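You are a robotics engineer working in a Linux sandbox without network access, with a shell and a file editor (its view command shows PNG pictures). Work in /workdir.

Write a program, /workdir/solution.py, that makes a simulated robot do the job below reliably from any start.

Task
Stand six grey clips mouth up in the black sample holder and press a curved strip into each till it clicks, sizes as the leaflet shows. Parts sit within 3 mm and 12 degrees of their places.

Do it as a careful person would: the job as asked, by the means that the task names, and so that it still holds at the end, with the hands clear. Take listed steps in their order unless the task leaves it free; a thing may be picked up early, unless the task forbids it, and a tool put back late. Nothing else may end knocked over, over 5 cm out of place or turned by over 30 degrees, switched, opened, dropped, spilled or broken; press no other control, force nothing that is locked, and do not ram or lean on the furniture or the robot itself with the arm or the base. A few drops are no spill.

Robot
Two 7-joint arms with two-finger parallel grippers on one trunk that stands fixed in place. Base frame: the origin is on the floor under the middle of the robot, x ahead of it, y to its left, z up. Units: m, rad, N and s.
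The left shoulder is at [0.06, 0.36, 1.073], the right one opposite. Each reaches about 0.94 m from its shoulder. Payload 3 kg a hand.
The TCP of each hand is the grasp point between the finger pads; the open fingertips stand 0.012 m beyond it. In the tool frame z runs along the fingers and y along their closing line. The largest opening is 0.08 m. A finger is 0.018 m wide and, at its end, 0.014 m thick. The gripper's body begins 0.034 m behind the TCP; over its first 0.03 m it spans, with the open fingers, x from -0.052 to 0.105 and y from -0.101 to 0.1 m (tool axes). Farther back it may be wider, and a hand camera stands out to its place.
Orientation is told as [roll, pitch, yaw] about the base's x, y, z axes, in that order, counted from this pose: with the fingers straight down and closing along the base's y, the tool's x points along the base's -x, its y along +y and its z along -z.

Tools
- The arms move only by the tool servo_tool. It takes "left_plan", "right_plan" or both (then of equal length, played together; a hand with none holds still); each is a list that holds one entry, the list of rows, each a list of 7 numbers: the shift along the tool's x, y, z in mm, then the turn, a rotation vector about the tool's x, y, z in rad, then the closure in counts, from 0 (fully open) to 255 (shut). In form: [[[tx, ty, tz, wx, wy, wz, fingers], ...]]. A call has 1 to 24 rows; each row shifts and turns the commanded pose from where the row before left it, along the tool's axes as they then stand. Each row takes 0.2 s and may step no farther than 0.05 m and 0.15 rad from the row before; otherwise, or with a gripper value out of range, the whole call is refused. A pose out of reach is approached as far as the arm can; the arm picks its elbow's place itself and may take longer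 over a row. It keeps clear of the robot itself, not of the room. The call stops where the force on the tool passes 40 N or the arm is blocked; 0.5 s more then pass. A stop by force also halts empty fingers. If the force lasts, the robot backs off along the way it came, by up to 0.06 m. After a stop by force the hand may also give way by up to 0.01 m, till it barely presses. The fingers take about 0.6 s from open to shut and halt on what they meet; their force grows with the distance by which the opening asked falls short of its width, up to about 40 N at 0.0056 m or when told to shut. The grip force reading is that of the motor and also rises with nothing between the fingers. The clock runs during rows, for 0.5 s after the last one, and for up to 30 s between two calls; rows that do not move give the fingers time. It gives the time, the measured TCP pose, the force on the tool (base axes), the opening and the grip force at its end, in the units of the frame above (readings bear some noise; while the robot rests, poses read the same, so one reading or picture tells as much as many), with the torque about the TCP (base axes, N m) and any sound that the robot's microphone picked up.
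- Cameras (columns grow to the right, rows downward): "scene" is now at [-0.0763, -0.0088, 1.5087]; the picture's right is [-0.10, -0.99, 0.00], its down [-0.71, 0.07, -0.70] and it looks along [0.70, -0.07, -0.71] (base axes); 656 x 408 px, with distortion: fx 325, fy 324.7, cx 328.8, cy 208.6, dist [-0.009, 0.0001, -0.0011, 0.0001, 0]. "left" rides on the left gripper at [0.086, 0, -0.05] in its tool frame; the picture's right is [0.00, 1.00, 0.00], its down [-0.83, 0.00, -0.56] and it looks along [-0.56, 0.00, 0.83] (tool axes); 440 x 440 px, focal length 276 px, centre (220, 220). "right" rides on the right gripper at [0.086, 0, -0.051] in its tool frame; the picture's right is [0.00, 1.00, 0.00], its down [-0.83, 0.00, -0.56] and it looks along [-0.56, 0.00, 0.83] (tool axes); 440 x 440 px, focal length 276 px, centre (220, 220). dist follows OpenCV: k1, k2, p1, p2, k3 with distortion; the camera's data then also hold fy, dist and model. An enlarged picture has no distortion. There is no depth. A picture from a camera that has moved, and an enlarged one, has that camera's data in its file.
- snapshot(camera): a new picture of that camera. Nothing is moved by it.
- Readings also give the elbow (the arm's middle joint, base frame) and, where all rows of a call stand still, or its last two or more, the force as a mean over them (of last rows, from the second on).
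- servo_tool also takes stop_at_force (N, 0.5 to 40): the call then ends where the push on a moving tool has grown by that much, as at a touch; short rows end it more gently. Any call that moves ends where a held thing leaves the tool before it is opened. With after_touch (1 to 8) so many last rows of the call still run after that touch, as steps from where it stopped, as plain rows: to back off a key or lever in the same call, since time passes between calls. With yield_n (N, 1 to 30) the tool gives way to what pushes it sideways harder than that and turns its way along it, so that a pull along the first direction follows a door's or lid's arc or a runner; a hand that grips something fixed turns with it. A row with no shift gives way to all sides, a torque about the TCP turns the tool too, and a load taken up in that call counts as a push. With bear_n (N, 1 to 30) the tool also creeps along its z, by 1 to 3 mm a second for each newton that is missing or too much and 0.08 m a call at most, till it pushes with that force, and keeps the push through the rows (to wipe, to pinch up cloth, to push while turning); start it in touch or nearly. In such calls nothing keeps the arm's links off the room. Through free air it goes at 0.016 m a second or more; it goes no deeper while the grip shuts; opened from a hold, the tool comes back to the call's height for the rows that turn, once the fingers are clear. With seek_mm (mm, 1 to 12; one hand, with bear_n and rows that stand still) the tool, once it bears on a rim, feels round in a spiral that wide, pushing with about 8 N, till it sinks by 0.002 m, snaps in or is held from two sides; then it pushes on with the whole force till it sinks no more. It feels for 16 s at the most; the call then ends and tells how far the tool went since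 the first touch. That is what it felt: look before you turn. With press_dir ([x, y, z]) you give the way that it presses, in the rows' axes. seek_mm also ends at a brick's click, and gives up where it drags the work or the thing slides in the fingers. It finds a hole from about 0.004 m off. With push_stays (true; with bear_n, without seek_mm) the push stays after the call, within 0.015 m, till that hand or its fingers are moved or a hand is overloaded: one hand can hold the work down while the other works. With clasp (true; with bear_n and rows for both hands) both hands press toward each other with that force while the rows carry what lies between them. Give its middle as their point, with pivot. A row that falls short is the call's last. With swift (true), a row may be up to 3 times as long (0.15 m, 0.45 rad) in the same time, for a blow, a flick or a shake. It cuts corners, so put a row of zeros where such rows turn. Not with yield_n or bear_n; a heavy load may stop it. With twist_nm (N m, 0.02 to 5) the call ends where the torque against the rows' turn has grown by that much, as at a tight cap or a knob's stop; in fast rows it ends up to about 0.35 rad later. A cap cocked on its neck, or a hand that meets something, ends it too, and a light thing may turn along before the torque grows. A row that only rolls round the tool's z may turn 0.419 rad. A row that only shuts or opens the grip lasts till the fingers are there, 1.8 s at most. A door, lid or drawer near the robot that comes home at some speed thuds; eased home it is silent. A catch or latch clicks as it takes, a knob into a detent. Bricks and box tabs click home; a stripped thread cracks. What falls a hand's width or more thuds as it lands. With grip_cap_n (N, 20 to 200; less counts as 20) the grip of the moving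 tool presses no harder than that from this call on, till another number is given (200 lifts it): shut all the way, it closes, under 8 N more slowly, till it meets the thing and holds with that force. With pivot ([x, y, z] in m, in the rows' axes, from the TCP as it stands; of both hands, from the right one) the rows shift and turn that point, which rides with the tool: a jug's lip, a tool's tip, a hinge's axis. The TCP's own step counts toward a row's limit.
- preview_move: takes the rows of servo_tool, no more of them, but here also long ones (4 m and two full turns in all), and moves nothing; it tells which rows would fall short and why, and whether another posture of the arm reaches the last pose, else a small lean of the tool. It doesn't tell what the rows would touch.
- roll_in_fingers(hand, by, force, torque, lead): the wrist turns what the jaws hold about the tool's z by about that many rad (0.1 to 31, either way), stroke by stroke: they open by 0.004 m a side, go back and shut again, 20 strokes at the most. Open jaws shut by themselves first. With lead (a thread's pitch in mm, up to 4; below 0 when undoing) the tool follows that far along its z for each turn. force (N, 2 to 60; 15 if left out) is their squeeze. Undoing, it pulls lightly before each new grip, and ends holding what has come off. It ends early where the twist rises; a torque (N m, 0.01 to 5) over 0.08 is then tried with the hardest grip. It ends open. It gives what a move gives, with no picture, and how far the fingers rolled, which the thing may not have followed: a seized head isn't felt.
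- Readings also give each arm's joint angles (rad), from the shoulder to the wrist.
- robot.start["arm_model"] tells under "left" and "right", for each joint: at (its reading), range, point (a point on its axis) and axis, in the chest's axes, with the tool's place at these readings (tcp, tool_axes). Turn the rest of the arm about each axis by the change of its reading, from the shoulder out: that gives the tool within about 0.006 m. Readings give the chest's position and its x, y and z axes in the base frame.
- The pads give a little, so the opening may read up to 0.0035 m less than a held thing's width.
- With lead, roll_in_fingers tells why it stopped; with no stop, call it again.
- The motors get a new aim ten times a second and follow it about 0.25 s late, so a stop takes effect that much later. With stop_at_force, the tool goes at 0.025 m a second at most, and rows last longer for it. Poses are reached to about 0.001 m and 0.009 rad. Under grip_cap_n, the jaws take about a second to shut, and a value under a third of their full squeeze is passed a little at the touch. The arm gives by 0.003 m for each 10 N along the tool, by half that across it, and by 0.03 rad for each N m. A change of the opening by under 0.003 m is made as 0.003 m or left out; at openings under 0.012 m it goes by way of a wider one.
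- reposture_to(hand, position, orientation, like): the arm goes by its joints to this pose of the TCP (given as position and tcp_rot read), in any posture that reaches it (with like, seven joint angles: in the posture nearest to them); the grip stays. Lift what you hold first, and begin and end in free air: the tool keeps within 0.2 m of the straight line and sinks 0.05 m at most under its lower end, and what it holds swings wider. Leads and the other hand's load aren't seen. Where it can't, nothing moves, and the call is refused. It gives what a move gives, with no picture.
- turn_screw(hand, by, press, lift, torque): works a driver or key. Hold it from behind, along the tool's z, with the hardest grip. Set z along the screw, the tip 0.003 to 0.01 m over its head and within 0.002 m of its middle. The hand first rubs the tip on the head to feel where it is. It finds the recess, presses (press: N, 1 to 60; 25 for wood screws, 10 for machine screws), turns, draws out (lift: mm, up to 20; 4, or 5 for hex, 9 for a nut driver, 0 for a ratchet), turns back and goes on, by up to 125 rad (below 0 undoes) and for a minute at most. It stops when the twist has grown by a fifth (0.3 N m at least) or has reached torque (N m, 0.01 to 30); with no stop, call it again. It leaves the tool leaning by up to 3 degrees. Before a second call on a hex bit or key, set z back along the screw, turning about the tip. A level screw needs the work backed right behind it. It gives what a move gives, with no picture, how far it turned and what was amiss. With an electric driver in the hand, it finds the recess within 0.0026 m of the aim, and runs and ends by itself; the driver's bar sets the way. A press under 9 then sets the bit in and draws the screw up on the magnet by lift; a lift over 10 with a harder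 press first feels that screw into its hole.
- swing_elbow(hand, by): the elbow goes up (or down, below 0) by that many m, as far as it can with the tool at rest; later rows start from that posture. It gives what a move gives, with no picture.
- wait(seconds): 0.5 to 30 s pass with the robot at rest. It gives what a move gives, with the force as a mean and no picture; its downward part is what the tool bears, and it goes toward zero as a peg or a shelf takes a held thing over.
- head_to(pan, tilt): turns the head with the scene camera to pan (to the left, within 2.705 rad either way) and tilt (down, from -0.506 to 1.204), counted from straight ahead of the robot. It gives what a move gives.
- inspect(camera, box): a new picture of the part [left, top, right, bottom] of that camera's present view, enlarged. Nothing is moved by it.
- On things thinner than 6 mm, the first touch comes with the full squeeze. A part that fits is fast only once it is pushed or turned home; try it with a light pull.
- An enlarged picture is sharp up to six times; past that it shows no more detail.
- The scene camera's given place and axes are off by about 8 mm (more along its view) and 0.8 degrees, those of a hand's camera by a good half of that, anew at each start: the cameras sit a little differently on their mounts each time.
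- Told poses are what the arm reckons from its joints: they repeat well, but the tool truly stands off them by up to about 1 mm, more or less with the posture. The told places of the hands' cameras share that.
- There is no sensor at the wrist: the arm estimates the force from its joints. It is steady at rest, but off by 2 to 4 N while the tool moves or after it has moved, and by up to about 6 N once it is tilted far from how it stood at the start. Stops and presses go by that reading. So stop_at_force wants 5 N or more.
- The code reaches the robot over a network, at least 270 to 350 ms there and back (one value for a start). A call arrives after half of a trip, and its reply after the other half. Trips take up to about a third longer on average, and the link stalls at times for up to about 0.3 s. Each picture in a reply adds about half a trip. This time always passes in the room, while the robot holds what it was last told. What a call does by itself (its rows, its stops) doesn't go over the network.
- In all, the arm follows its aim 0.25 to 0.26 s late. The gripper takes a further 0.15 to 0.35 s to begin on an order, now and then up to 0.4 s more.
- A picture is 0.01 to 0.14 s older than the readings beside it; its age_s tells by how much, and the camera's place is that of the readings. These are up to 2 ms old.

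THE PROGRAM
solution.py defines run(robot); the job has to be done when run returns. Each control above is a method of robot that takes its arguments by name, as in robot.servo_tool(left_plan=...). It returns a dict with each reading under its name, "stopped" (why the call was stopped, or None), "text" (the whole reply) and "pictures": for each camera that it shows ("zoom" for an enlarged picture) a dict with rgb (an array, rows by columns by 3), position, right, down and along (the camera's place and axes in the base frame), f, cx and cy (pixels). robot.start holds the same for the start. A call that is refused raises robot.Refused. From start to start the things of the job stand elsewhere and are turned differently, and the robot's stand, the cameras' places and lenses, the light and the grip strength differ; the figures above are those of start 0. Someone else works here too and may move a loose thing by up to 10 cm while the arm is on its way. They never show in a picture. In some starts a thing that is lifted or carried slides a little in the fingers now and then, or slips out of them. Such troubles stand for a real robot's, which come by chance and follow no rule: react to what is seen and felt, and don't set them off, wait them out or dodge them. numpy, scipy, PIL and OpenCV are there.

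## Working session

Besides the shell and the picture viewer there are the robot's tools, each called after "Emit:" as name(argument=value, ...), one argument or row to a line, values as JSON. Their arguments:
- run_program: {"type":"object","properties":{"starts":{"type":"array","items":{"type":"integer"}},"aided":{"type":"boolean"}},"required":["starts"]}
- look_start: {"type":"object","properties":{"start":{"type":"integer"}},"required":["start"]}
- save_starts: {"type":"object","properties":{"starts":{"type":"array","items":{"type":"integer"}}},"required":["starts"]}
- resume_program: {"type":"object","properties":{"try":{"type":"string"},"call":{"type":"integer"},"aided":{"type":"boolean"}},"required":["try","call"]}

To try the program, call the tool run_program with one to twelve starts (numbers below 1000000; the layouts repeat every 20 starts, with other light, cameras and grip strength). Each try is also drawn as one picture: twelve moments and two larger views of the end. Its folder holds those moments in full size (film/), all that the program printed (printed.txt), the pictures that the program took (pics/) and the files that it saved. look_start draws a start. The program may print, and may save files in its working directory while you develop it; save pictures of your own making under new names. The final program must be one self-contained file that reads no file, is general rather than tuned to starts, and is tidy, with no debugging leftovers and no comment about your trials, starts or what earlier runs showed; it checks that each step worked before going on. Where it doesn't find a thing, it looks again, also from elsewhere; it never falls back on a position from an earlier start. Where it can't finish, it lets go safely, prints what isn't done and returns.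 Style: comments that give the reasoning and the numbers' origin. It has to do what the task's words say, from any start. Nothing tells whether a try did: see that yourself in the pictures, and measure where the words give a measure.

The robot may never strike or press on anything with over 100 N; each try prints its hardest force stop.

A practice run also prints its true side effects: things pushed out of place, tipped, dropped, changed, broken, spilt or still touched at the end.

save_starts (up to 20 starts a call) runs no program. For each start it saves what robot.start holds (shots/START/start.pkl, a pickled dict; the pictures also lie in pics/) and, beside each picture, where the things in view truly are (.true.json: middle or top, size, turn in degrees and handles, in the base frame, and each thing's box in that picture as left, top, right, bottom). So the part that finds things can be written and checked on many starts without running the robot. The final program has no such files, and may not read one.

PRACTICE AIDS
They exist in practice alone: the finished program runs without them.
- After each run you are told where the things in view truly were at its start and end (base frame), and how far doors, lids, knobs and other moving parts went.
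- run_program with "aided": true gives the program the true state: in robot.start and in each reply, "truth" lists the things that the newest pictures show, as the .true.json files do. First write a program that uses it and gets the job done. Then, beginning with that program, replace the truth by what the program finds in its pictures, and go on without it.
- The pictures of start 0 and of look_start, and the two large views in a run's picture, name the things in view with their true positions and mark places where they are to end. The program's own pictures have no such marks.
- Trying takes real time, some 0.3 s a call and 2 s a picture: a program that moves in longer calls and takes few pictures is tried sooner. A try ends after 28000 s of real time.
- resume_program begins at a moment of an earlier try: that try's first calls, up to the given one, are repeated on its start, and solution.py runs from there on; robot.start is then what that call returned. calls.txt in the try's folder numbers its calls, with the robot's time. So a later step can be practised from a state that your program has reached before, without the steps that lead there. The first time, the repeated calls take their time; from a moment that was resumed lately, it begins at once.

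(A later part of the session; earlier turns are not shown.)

```bash
cd /workdir && cat dev/dbg.py dev/wrap.py dev/show.py dev/off.py dev/t1.py dev/v19.py; ls; ls runs | tail -20; ls dev
```

```text
import pickle
LOG=[]
OUT=open('out.txt','w')
np.set_printoptions(suppress=True,linewidth=200,precision=2)
NOW={'t':0,'setbacks':0}
LAST={'q':None}
class Abort(BaseException): pass
MAX_SETBACKS,MAX_TIME=3,1500
def say(*a): print('%6.1f'%NOW['t'],*a,file=OUT,flush=True)
def note(name,**kw): LOG.append(dict(name=name,t=NOW['t'],**kw))
_enlarge=Arm.enlarge
def _enl(self,*a,**k):
    import sys
    p=_enlarge(self,*a,**k); f=sys._getframe(1)
    while f.f_code.co_name in("close_up","<listcomp>","<genexpr>","view","pictures_of","w"): f=f.f_back
    p.entry=dict(name=f.f_code.co_name,t=NOW['t'],side=self.side,rgb=p.rgb.astype(np.uint8),told=p.told,frame=p.frame,focal=p.focal,centre=p.centre,blockers=p.blockers,drawn=[],tool=self.tool,opening=self.opening,text='',fits=[])
    LOG.append(p.entry); return p
Arm.enlarge=_enl
_read=Arm._read
def _rd(self,reply):
    _read(self,reply); NOW['t']=reply['time']
    if reply.get('stopped'): say('STOP',self.side,self.tool[:3,3],self.force,reply['stopped'][:50])
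    if reply.get('heard'): say('HEARD',reply['heard'])
    if NOW['t']>MAX_TIME: raise Abort('time')
Arm._read=_rd
_reaches=Arm.reaches
def _rch(self,stances):
    r=_reaches(self,stances)
    if not r: say('unreachable',np.round(stances[-1]))
    return r
Arm.reaches=_rch
def _mark(p,shape,frame,q):
    if hasattr(p,'entry'):
        p.entry['drawn']=p.entry['drawn'][-3:]+[p.outline(shape,frame)[1]]; p.entry['text']+=' %.2f'%q; p.entry['frame']=p.frame
        p.entry['fits'].append((getattr(shape,'name','thing'),frame,p.frame,p.blockers))
_locate=locate
def locate(shape,frames,pictures,*a,**k):
    r=_locate(shape,frames,pictures,*a,**k); LAST['q']=round(float(r[0]),2)
    for p in pictures: _mark(p,shape,r[1],r[0])
    return r
_recognise=recognise
def recognise(shape,frames,pictures,*a,**k):
    r=_recognise(shape,frames,pictures,*a,**k); m=max(r,key=lambda m:m.evidence)
    LAST['q']='%.2f/%.0f rival %.0f n=%d'%(m.support,m.evidence,max([o.evidence for o in r if angle_between(o.frame,m.frame)>30],default=0),len(pictures))
    for p in pictures: _mark(tied(p,shape,m.frame),shape,m.frame,m.support)
    return r
_init=Setback.__init__
def _si(self,*a):
    _init(self,*a); say('SETBACK',*a,'q',LAST['q']); NOW['setbacks']+=1
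    if NOW['setbacks']>=MAX_SETBACKS: raise Abort('setbacks')
Setback.__init__=_si
def save(): pickle.dump(LOG,open('log.pkl','wb'))
def truth(robot):
    T=robot.snapshot(camera='scene').get('truth'); return T['things'] if isinstance(T,dict) else T

_go=Arm.go
def _g(self,*stances,**k):
    try: return _go(self,*stances,**k)
    finally:
        if abs(self.stance-stances[-1]).max()>2.5: say('OFF',self.stance,'want',stances[-1],self.reply[self.side+'_joint angles'],self.opening,self.reply['text'][-200:].replace('\n',' ') if self.reply['stopped'] is None else '')
Arm.go=_g

import functools,traceback,time as _time
def _fmt(p): 
    f=p.frame; return f"{p.shape.name} at {p.middle} up={f[2,:3]} yaw={heading(f[:3,0]):.0f}"
def trace(owner,name,before=None,after=None):
    fn=getattr(owner,name) if owner else globals()[name]
    def w(*a,**k):
        if before: say(name,before(*a,**k))
        t0=_time.process_time(); r=fn(*a,**k)
        if after: say(name,'->',after(r,*a,**k),'(%.1fs)'%(_time.process_time()-t0))
        return r
    if owner: setattr(owner,name,w)
    else: globals()[name]=w
trace(None,'examine',after=lambda r,w,p,s:f"{p} => {_fmt(r) if r else None} q={LAST['q']}")
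trace(None,'read_rack',after=lambda r,w:[(p.shape.name[0],int(p.middle[1])) for p in w.bench.parts if p.shape is not CLIP])
trace(None,'find_bench',after=lambda B,r,A:f"{B.holder[:3,3]} yaw {B.yaw:.2f} lim {B.limits.ravel()} mount {A.mount}")
trace(None,'grey_patches',after=lambda r,*a:len(r))
trace(Job,'post_watcher',after=lambda r,j:f"{j.watcher.stance} q={LAST['q']} {j.watcher.mount}")
trace(Planner,'next_move',after=lambda r,s,p,g:f"{_fmt(p)}: "+(f"w={r[0].pinch.width} pick {stance_of(p.frame@r[0].tool)} to {'GOAL' if r[1] is g else stance_of(r[1]@r[0].tool)}" if r else 'NONE'))
trace(Worker,'pick',after=lambda r,w,p,g:f"q={LAST['q']} {p.middle} w={w.arm.opening:.1f} dev {difference(g.tool,w.grip.tool)} j {w.arm.reply['right_joint angles']}")
_mg=Job.measure_grip
def mg(self,index,subjects):
    f0=self.worker.held_frame; r=_mg(self,index,subjects); say('measure',difference(f0,self.worker.part.frame),'q',LAST['q'],[round(float(support(edge_hits(self.worker.part.shape,self.worker.part.frame,[p]))),2) for p in r]); return r
Job.measure_grip=mg
trace(Worker,'align',after=lambda r,w,t,p,tol:apply(t,p)-apply(w.arm.tool,p))
trace(Worker,'lower',after=lambda r,w,d,**k:f"{r:.1f}/{d:.1f} F={w.arm.force}"+(f" foot z {w.held_frame[2,3]-w.bench.holder[2,3]:.1f}" if w.part else ''))
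trace(Job,'press_home',after=lambda r,j:f"{r} F={j.arm.force} foot z {j.worker.held_frame[2,3]-j.bench.holder[2,3]:.1f}")
trace(Job,'seen_fitted',after=lambda r,j,p,i:f"{p.shape.name} {i} q={LAST['q']} {difference(j.bench.goal(p.shape,i),p.frame)}")
_run=run
def run(robot):
    try: _run(robot)
    except Abort as a: say('ABORT',a)
    except Exception: say(traceback.format_exc()); raise
    finally: say('END'); save()
import sys,pickle,cv2,numpy as np,glob
def mont(z,c):
    z=list(z)
    while len(z)%c: z.append(np.zeros_like(z[0]))
    return np.vstack([np.hstack(z[i:i+c]) for i in range(0,len(z),c)])
cols=int(sys.argv[2]); sel=[s for s in sys.argv[3:] if s[0]!='-']; size=300 if '-s' in sys.argv else 440
ims=[]
for run in sorted(glob.glob(sys.argv[1])):
  L=pickle.load(open(run+'/log.pkl','rb')); L=[l for l in L if 'rgb' in l]
  for i,l in enumerate(L):
    def ok(s):
        if s[0]=='t' and s[1].isdigit(): a,b=s[1:].split(':'); return float(a)<=l['t']<=float(b)
        return (s==str(i)) or (':' in s and int(s.split(':')[0])<=i<int(s.split(':')[1])) or s==l['name']
    if sel and not any(ok(s) for s in sel): continue
    im=np.clip(l['rgb'][...,::-1]*1.25,0,255).astype(np.uint8).copy()
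    if '-n' not in sys.argv:
        for d,c in zip(l['drawn'][::-1],((0,0,255),(0,255,0),(255,0,255),(0,255,255))):
            for u in d: cv2.circle(im,tuple(np.round(u).astype(int)),0,c,-1)
    im=cv2.rotate(im,cv2.ROTATE_180)
    im=cv2.resize(im,(size,size),interpolation=cv2.INTER_AREA) if im.shape[:2]!=(size,size) else im.copy()
    cv2.putText(im,f"s{run.split('start')[-1]} {i} {l['name']} t{l['t']:.0f}{l['text']}",(3,14),0,0.45,(0,255,255),1); ims.append(im)
print(len(ims))
cv2.imwrite('/workdir/pics/m.png',mont(ims[:36 if size==300 else 20],cols))
import glob,pickle,sys
for f in sorted(glob.glob('/workdir/src/[a-y]_*.py')): exec(compile(open(f).read(),f,'exec'))
np.set_printoptions(suppress=True,linewidth=200,precision=2)
def pic(l):
    l=dict(l); l["blockers"]=l["blockers"] if isinstance(l["blockers"],np.ndarray) else NOTHING
    p=Picture.__new__(Picture); p.maps={}; p.told=l['told']; p.frame=l['frame']; p.focal=l['focal']; p.centre=l['centre']; p.blockers=l['blockers']; p.rgb=l['rgb'].astype(np.float32); return p
def load(run): return pickle.load(open(f'/workdir/runs/{run}/log.pkl','rb'))
def mont(z,c):
    z=list(z)
    while len(z)%c: z.append(np.zeros_like(z[0]))
    return np.vstack([np.hstack(z[i:i+c]) for i in range(0,len(z),c)])
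def draw(p,*drawn,text='',gain=1.25):
    im=np.clip(p.rgb[...,::-1]*gain,0,255).astype(np.uint8).copy()
    for d,c in zip(drawn,((0,0,255),(0,255,0),(255,0,255),(0,255,255))):
        for u in p.outline(*d)[1]: cv2.circle(im,tuple(np.round(u).astype(int)),0,c,-1)
    im=cv2.rotate(im,cv2.ROTATE_180); cv2.putText(im,text,(3,14),0,0.5,(0,255,255),1); return im
import json,glob
for s in range(20):
    T={}
    for f in glob.glob(f'shots/{s}/pics/*.true.json'):
        for t in json.load(open(f))['things']:
            T[(t['name'],tuple(t['centre']))]=t
    L=[t for t in T.values() if t['name']=='long sample strip']
    ox=round(L[0]['centre'][0]*1000-825) if L else None
    ys=sorted(round(t['centre'][1]*1000) for t in L)
    oy=ys[-1]+110 if len(ys)==2 else None
    print(s,ox,oy,end=': ')
    for t in T.values():
        if 'clip' in t['name']:
            c=t['centre']; print(f"({c[0]*1000-ox:.0f},{c[1]*1000-(oy or 0):.0f},{c[2]*1000:.0f} y{t['yaw']:.0f} t{t['tilt']})",end=' ')
    print()
exec(open('dev/off.py').read())
T={'018_start0':([-1.61,-4.14,4.3,-0.2,-0.06,-0.06],[(615,-61,740,-35),(778,-183,740,175),(770,-330,740,154),(723,-235,748,146),(599,-30,740,-23),(577,-65,740,138)],[710,-200,748]),
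'019_start1':([-3.44,-2.98,-4.36,0.09,-0.08,-0.4],[(608,-306,740,47),(682,-133,740,25),(481,-199,740,143),(667,-252,740,-56),(680,46,740,-153),(548,-111,740,-151)],[610,-100,748]),
'019_start3':([-0.11,-0.81,-0.92,0.23,0.18,-0.14],[(760,-111,740,128),(742,30,740,104),(588,-142,740,-149),(637,43,740,-107),(664,-252,740,-57),(800,-240,740,100)],[710,-100,748])}
for run,(mount,clips,H) in T.items():
    print(run); L=[l for l in load(run) if 'rgb' in l]
    for i,l in enumerate(L[:54]):
        p=pic(l); p.frame=nudged(p.told,np.array(mount)); st=stance_of(l['tool'])
        if l['name'] in('examine','pick'):
            c=p.on_plane([220,220],746); x,y,z,yaw=min(clips,key=lambda k:np.hypot(k[0]-c[0],k[1]-c[1]))
            if np.hypot(x-c[0],y-c[1])>12: continue
            f0=pose([x,y,z],turn(z=yaw)); shape=CLIP
        elif l['name'] in('refine_holder','read_bench'): f0=pose(H); shape=HOLDER
        else: continue
        q,f=locate(shape,[f0],[p],6,[9,9,9,.5,.5,1]); f=fit(shape,f,[p],[9,9,9,.5,.5,1],(3,2,2)); q=support(edge_hits(shape,f,[p]))
        pt=shape.middle if shape is CLIP else apply(inverse(f0),p.on_plane([220,220],748))
        e=apply(f,pt)-apply(f0,pt)
        print(i,l['name'][:6],'yaw %4d pitch %3d d %3d q %.2f'%(st[3],st[4],np.linalg.norm(p.eye-apply(f0,pt)),q),'cam',e@p.frame[:3,:3],'base',e)
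dev
mk.sh
old
pics
runs
shots
solution.py
src
start0
t1.py
t2.py
011_start0
012_start0
013_start0
014_start12
014_start13
014_start15
014_start18
014_start19
014_start2
014_start3
014_start4
014_start5
014_start8
015_start0
016_start20
016_start21
017_start0
018_start0
019_start1
019_start3
cal14.pkl
cases.pkl
clipx.pkl
dbg.py
e1.py
e10.py
e11.py
e12.py
e2.py
e3.py
e4.py
e5.py
e6.py
e7.py
e8.py
e9.py
lib0.py
lib1.py
m1.py
m10.py
m11.py
m12.py
m13.py
m14.py
m15.py
m16.py
m2.py
m3.py
m4.py
m5.py
m6.py
m7.py
m8.py
m9.py
mont.py
off.py
show.py
t1.py
t2.py
t3.py
v1.py
v10.py
v11.py
v12.py
v13.py
v14.py
v15.py
v16.py
v17.py
v18.py
v19.py
v2.py
v3.py
v4.py
v5.py
v6.py
v7.py
v8.py
v9.py
vis0.py
wrap.py
x0.npy
```

View /workdir/start0/pics/000_scene.png

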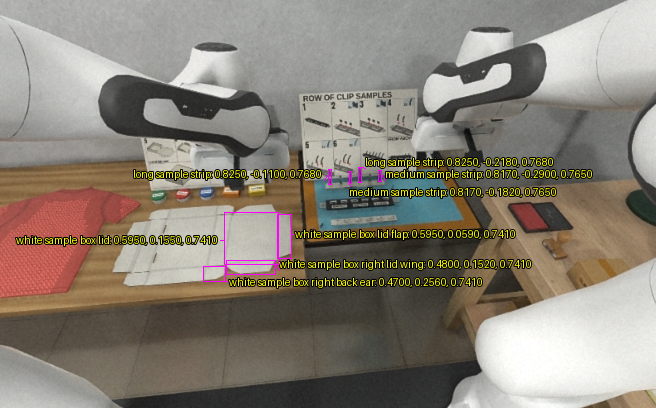

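```bash
cd /workdir && cat runs/019_start1/out.txt | cut -c1-220 | head -70; python3 dev/show.py 'runs/019_start3' 4 measure_grip seen_fitted pick
```

```text
  13.2 find_bench -> [ 610.13 -100.38  747.37] yaw -0.01 lim [-157.02 -370.48  137.32  189.98] mount [-3.44 -2.98 -4.36  0.09 -0.08 -0.4 ] (1.1s)
  18.3 post_watcher -> [488.2  235.6  967.3  -69.98 -32.09   0.1 ] q=0.8 [ 1.2  -7.41 -2.31 -0.94  0.02  1.4 ] (0.3s)
  27.4 read_rack -> [('l', -8), ('s', -45), ('m', -81), ('l', -118), ('s', -154), ('m', -191)] (3.6s)
  36.3 grey_patches -> 12 (0.3s)
  47.3 examine -> [ 608.51 -307.84  744.37] => clip at [ 608.92 -306.41  746.32] up=[ 0. -0.  1.] yaw=48 q=0.71/156 rival 81 n=2 (3.1s)
  58.1 examine -> [680.57  48.81 744.37] => clip at [681.73  46.34 744.2 ] up=[-0.  0.  1.] yaw=-153 q=0.73/181 rival 104 n=2 (2.9s)
 167.1 examine -> [ 683.46 -132.44  744.37] => clip at [ 682.91 -132.38  744.18] up=[ 0. -0.  1.] yaw=25 q=0.66/265 rival 130 n=5 (172.3s)
 234.1 examine -> [ 668.87 -253.06  744.37] => clip at [ 668.42 -251.94  744.24] up=[ 0. -0.  1.] yaw=-56 q=0.74/278 rival 213 n=3 (28.5s)
 244.1 examine -> [ 548.13 -110.63  744.37] => clip at [ 549.83 -111.15  743.98] up=[-0.  0.  1.] yaw=-151 q=0.70/148 rival 89 n=2 (2.3s)
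 253.8 examine -> [ 480.06 -199.82  744.37] => clip at [ 482.26 -198.87  744.22] up=[-0.  0.  1.] yaw=143 q=0.71/172 rival 17 n=2 (2.7s)
 253.8 next_move -> clip at [681.73  46.34 744.2 ] up=[-0.  0.  1.] yaw=-153: w=14.4 pick [680.76  48.24 758.01 -62.8  -24.     0.  ] to GOAL (0.2s)
 269.2 align -> [-0.15  0.27  0.1 ] (0.0s)
 270.9 lower -> 15.4/15.9 F=[-0.4 -1.1  1.5] (0.0s)
 273.9 pick -> q=0.91 [681.01  47.58 744.2 ] w=13.6 dev [-1.39  0.    0.41  0.   -0.1   0.  ] j [1.005, 1.18, -0.536, 1.143, 0.099, 1.005, 1.801] (0.1s)
 278.6 SETBACK the clip is not seen in the fingers q 0.14
 286.0 STOP right [568.7  -6.1 758.1] [0.4 0.5 0.1] stopped in row 9 (right hand): the force on the to
 286.0 lower -> 13.2/20.0 F=[0.4 0.5 0.1] foot z -10.2 (0.0s)
 295.4 grey_patches -> 1 (0.3s)
 307.0 examine -> [573.64  -5.86 744.37] => clip at [572.05  -6.21 743.98] up=[-0. -0.  1.] yaw=-90 q=0.75/200 rival 153 n=2 (2.4s)
 307.0 next_move -> clip at [572.05  -6.21 743.98] up=[-0. -0.  1.] yaw=-90: w=14.4 pick [572.05  -6.21 757.28   0.5    0.     0.  ] to GOAL (0.0s)
 317.6 align -> [-0.52 -0.03 -0.32] (0.0s)
 319.5 lower -> 17.0/16.3 F=[-1.4 -2.   0.1] (0.0s)
 322.1 pick -> q=0.89 [569.96  -6.44 743.98] w=13.6 dev [-1.01  0.    0.59  0.   -0.19  0.  ] j [0.677, 0.696, -0.07, 1.913, 0.077, 0.529, 0.555] (0.1s)
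 324.7 measure [ 0.93  0.44  2.24  0.55 -0.01 -0.62] q 0.84 [0.86, 0.63]
 335.8 align -> [-0.83 -0.25  0.19] (0.0s)
 337.4 STOP right [611.5  -9.4 770.3] [-0.8 -1.9  1.6] stopped in row 4 (right hand): the force on the to
 337.4 lower -> 2.1/13.8 F=[-0.8 -1.9  1.6] foot z 5.5 (0.0s)
 339.7 measure [-0.38 -0.08 -0.29 -0.4  -0.03  0.36] q 0.86 [0.87, 0.72]
 350.9 align -> [ 0.35 -0.13  0.48] (0.0s)
 353.1 STOP right [610.8  -9.6 765.8] [-2.3 -2.1  0.3] stopped in row 6 (right hand): the force on the to
 353.1 lower -> 6.6/13.8 F=[-2.3 -2.1  0.3] foot z 0.7 (0.0s)
 357.2 seen_fitted -> clip 0 q=0.84 [ 0.27  0.44  0.07  1.19 -0.14 -0.12] (0.1s)
 357.2 next_move -> clip at [ 549.83 -111.15  743.98] up=[-0.  0.  1.] yaw=-151: w=4.4 pick [ 556.84 -107.3   752.98   28.76   -0.     -0.  ] to [ 551.08 -230.85  755.32   -0.01    0.      0.  ] (0.5s)
 367.4 align -> [ 0.07 -0.3  -0.13] (0.0s)
 369.3 STOP right [ 554.5 -108.3  758.1] [-0.5 -2.1  1. ] stopped in row 5 (right hand): the force on the to
 369.3 lower -> 11.0/16.1 F=[-0.5 -2.1  1. ] (0.0s)
 369.3 SETBACK the fingers have met something beside the clip q 0.91
 375.2 grey_patches -> 2 (0.3s)
 386.3 examine -> [ 548.26 -110.85  744.37] => clip at [ 549.75 -111.11  744.01] up=[-0.  0.  1.] yaw=-151 q=0.70/146 rival 62 n=2 (2.8s)
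 386.3 next_move -> clip at [ 549.75 -111.11  744.01] up=[-0.  0.  1.] yaw=-151: w=4.4 pick [ 556.77 -107.26  753.01   28.77   -0.     -0.  ] to [ 551.08 -230.85  755.32   -0.01    0.      0.  ] (0.7s)
 396.6 align -> [-0.39  0.2   0.3 ] (0.0s)
 398.4 lower -> 15.1/15.7 F=[-1.3 -0.8  1.5] (0.0s)
 401.1 pick -> q=0.9 [ 547.5  -112.3   744.01] w=3.8 dev [-0.16  0.   -0.6   0.   -0.1   0.  ] j [0.335, 0.579, 0.117, 2.162, -0.183, 0.408, 0.098] (0.1s)
 406.9 STOP right [ 551.6 -231.5  753.4] [-2.  -1.5  0.3] stopped in row 10 (right hand): the force on the t
 406.9 lower -> 15.2/20.0 F=[-2.  -1.5  0.3] foot z -10.6 (0.0s)
 410.9 next_move -> clip at [ 682.91 -132.38  744.18] up=[ 0. -0.  1.] yaw=25: w=4.4 pick [ 681.1  -133.22  759.93   24.9    -0.     -0.  ] to [ 667.1  -129.14  762.07  -60.01    0.      0.  ] (1.1s)
 420.2 align -> [ 0.23 -0.24 -0.37] (0.0s)
 422.1 lower -> 16.2/16.4 F=[ 0.4 -2.  -0.5] (0.0s)
 425.0 pick -> q=0.91 [ 680.64 -133.51  744.18] w=3.5 dev [ 0.19  0.   -0.27  0.    0.08  0.  ] j [0.248, 0.775, 0.108, 1.747, -0.138, 0.628, 0.005] (0.1s)
 432.4 STOP right [ 668.1 -130.   760.3] [-1.3 -2.3  1.1] stopped in row 10 (right hand): the force on the t
 432.4 lower -> 14.9/20.0 F=[-1.3 -2.3  1.1] foot z -10.0 (0.0s)
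 436.4 next_move -> clip at [ 668.1  -130.87  746.32] up=[0. 0. 1.] yaw=-60: w=14.4 pick [ 668.1  -130.87  759.62   29.99    0.      0.  ] to GOAL (0.0s)
 444.8 align -> [-0.62  0.37  0.52] (0.0s)
 446.5 lower -> 16.0/15.5 F=[-1.2 -1.8 -1.6] (0.0s)
 449.4 pick -> q=0.89 [ 669.75 -134.12  746.32] w=13.6 dev [-0.34  0.    0.63  0.    0.02  0.  ] j [0.237, 0.757, 0.122, 1.785, -0.155, 0.604, -0.063] (0.1s)
 452.2 measure [ 0.88  1.81 -1.93  5.84  0.4   0.34] q 0.56 [0.58, 0.39]
 455.6 measure [ -0.2   -1.92   4.47 -14.72  -0.4   -1.04] q 0.61 [0.62, 0.59]
 459.3 SETBACK the socket is not to be seen q 0.36
 459.3 ABORT setbacks
 459.3 END
28
```

View /workdir/pics/m.png

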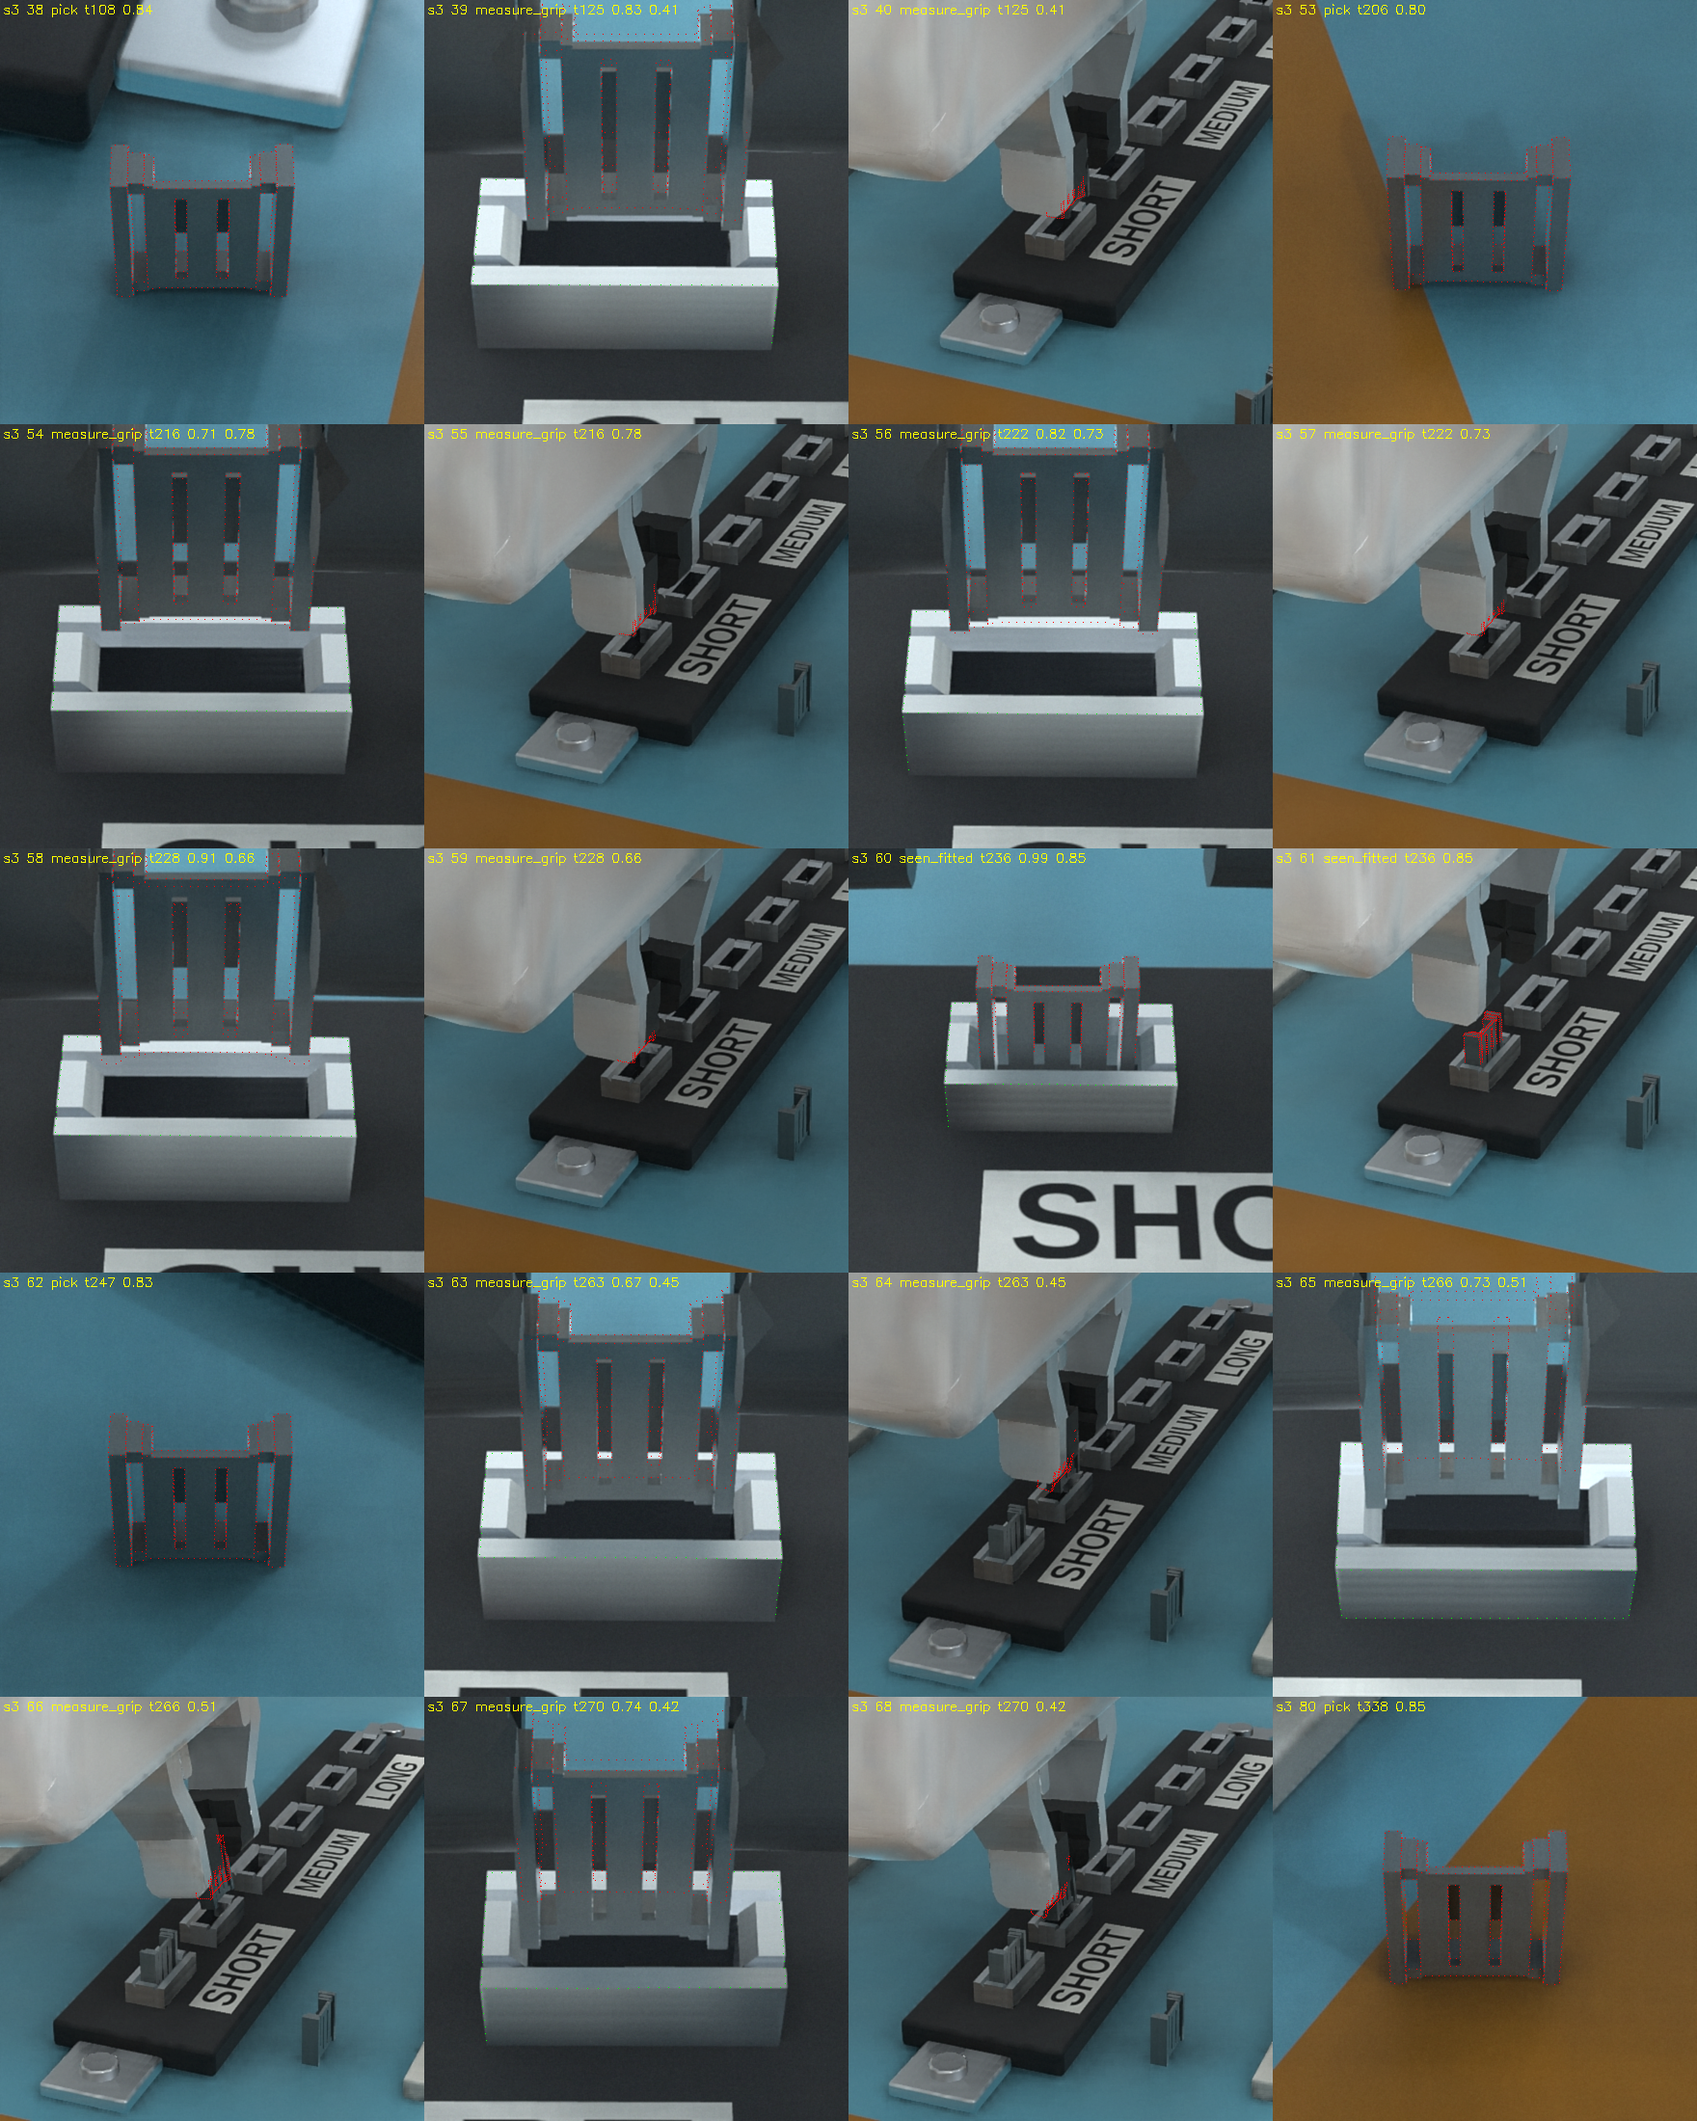

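```bash
cd /workdir && python3 dev/v19.py
```

```text
018_start0
1 read_b yaw    0 pitch   9 d 426 q 0.72 cam [-0.49 -0.19 -0.86] base [-0.53 -0.49  0.7 ]
2 refine yaw    0 pitch  15 d 183 q 0.87 cam [-0.47 -0.65 -0.08] base [-0.64 -0.47 -0.15]
3 refine yaw   30 pitch  15 d 183 q 0.90 cam [-0.7  -0.32  0.23] base [ 0.15 -0.72 -0.32]
26 examin yaw    0 pitch  -8 d 152 q 0.81 cam [-0.19 -0.58  0.1 ] base [-0.36 -0.19 -0.47]
27 examin yaw   70 pitch  -7 d 151 q 0.83 cam [-1.17  0.02  0.45] base [ 1.21 -0.09 -0.31]
28 examin yaw    0 pitch  -8 d 154 q 0.87 cam [ 0.19 -0.79  0.01] base [-0.57  0.19 -0.54]
29 examin yaw   70 pitch  -7 d 151 q 0.72 cam [-1.18  0.51  0.63] base [ 1.38  0.36 -0.12]
30 examin yaw    0 pitch  -8 d 154 q 0.86 cam [ 0.18 -0.36  0.36] base [-0.02  0.18 -0.51]
31 examin yaw   70 pitch  -8 d 151 q 0.92 cam [-1.27  0.42  0.75] base [ 1.47  0.34 -0.27]
32 examin yaw    0 pitch  -8 d 155 q 0.82 cam [ 0.29 -1.1   0.15] base [-0.71  0.29 -0.86]
33 examin yaw   70 pitch  -7 d 152 q 0.87 cam [-0.53  0.6   0.41] base [0.74 0.49 0.11]
34 examin yaw    0 pitch  -8 d 152 q 0.88 cam [-0.16 -0.57  0.23] base [-0.26 -0.16 -0.55]
35 examin yaw   70 pitch  -8 d 151 q 0.84 cam [-1.47  0.31  0.49] base [ 1.57  0.03 -0.14]
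36 examin yaw    0 pitch  -8 d 153 q 0.83 cam [ 0.02 -0.91 -0.21] base [-0.81  0.02 -0.47]
37 examin yaw   70 pitch  -8 d 152 q 0.86 cam [-0.68  0.35  0.34] base [ 0.81  0.23 -0.01]
38 pick yaw  236 pitch   0 d 127 q 0.87 cam [-1.06 -1.21 -0.34] base [-0.21  1.57 -0.4 ]
019_start1
1 read_b yaw    0 pitch  10 d 435 q 0.74 cam [-0.31  0.13 -1.35] base [-0.43 -0.3   1.29]
2 refine yaw    0 pitch  15 d 193 q 0.88 cam [ 0.3   0.04 -0.11] base [-0.    0.3   0.11]
3 refine yaw   29 pitch  14 d 192 q 0.92 cam [-0.52 -0.46 -0.32] base [-0.2  -0.72  0.16]
26 examin yaw    0 pitch  -8 d 162 q 0.93 cam [-0.49 -1.45 -0.35] base [-1.31 -0.5  -0.71]
27 examin yaw   69 pitch  -7 d 164 q 0.85 cam [-1.11 -1.66 -0.97] base [ 0.4  -2.15 -0.38]
28 examin yaw    0 pitch  -8 d 161 q 0.92 cam [ 0.17 -0.76  0.31] base [-0.36  0.17 -0.74]
29 examin yaw   70 pitch  -7 d 160 q 0.92 cam [-1.71 -1.14 -0.01] base [ 1.32 -1.39 -0.73]
30 examin yaw    0 pitch  -8 d 161 q 0.84 cam [ 0.51 -1.56 -0.29] base [-1.35  0.5  -0.84]
31 examin yaw   69 pitch  -7 d 162 q 0.90 cam [-0.82 -1.34 -0.37] base [ 0.35 -1.45 -0.61]
32 examin yaw  -50 pitch  -8 d 162 q 0.87 cam [ 0.69 -2.27 -0.7 ] base [-0.86  2.08 -1.01]
33 examin yaw  130 pitch  -7 d 164 q 0.87 cam [-1.35 -2.26 -1.16] base [ 2.62 -1.01 -0.64]
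34 examin yaw   34 pitch  -8 d 161 q 0.90 cam [-0.09 -1.39 -0.52] base [-1.08 -0.87 -0.54]
35 examin yaw    0 pitch  -8 d 161 q 0.92 cam [ 0.03 -1.03  0.26] base [-0.59  0.02 -0.88]
36 examin yaw   70 pitch  -7 d 164 q 0.94 cam [-1.6  -1.47 -0.34] base [ 1.06 -1.79 -0.72]
37 examin yaw  -50 pitch  -7 d 161 q 0.87 cam [ 1.07 -1.37 -0.31] base [ 0.03  1.62 -0.69]
38 examin yaw    0 pitch  -8 d 161 q 0.92 cam [-0.38 -0.86  0.37] base [-0.39 -0.38 -0.85]
39 examin yaw   69 pitch  -8 d 162 q 0.91 cam [-1.78 -1.75 -0.89] base [ 1.03 -2.39 -0.49]
40 examin yaw    0 pitch  -8 d 162 q 0.91 cam [ 0.14 -1.09  0.15] base [-0.7   0.14 -0.85]
41 examin yaw   69 pitch  -8 d 163 q 0.91 cam [-1.31 -1.48 -0.46] base [ 0.76 -1.77 -0.64]
42 pick yaw  -62 pitch -24 d 117 q 0.91 cam [ 1.63 -1.74 -0.12] base [ 0.98  1.64 -1.43]
019_start3
1 read_b yaw    0 pitch   9 d 431 q 0.78 cam [-0.25  0.35 -2.58] base [-0.73 -0.25  2.5 ]
2 refine yaw    0 pitch  15 d 189 q 0.79 cam [-0.22 -0.13 -1.03] base [-0.46 -0.23  0.93]
3 refine yaw   30 pitch  15 d 190 q 0.86 cam [-0.51  0.6  -0.79] base [ 0.53 -0.29  0.93]
26 examin yaw    0 pitch  -7 d 159 q 0.74 cam [-0.25  0.26 -1.57] base [-0.85 -0.25  1.35]
27 examin yaw   70 pitch  -8 d 157 q 0.88 cam [ 0.01  0.66 -0.55] base [0.04 0.12 0.85]
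28 examin yaw    0 pitch  -8 d 159 q 0.84 cam [-0.18  0.54 -0.81] base [-0.14 -0.18  0.96]
29 examin yaw   70 pitch  -7 d 158 q 0.82 cam [-0.48  0.69 -0.35] base [0.54 0.1  0.72]
30 examin yaw    0 pitch  -8 d 159 q 0.81 cam [-0.15  0.63 -0.63] base [ 0.05 -0.15  0.89]
31 examin yaw   70 pitch  -8 d 159 q 0.88 cam [-0.23  1.06 -0.37] base [0.4  0.43 0.98]
32 examin yaw    0 pitch  -7 d 160 q 0.78 cam [-0.06  0.09 -0.93] base [-0.55 -0.06  0.75]
33 examin yaw   70 pitch  -7 d 156 q 0.91 cam [-0.    0.93 -0.4 ] base [0.15 0.4  0.92]
34 examin yaw    0 pitch  -7 d 160 q 0.91 cam [-0.34  0.15 -0.42] base [-0.17 -0.34  0.41]
35 examin yaw   70 pitch  -7 d 159 q 0.84 cam [-0.06  0.47 -0.42] base [0.08 0.04 0.62]
36 examin yaw    0 pitch  -8 d 161 q 0.91 cam [-0.51  0.07 -0.94] base [-0.57 -0.51  0.74]
37 examin yaw   70 pitch  -7 d 160 q 0.88 cam [ 0.08  0.42 -0.44] base [-0.07  0.04  0.61]
38 pick yaw  194 pitch   0 d 131 q 0.84 cam [-1.24  1.19 -0.06] base [-1.23  0.97  0.71]
53 pick yaw  -17 pitch   0 d 133 q 0.79 cam [-0.21 -0.13 -0.99] base [-0.7  -0.01  0.74]
```

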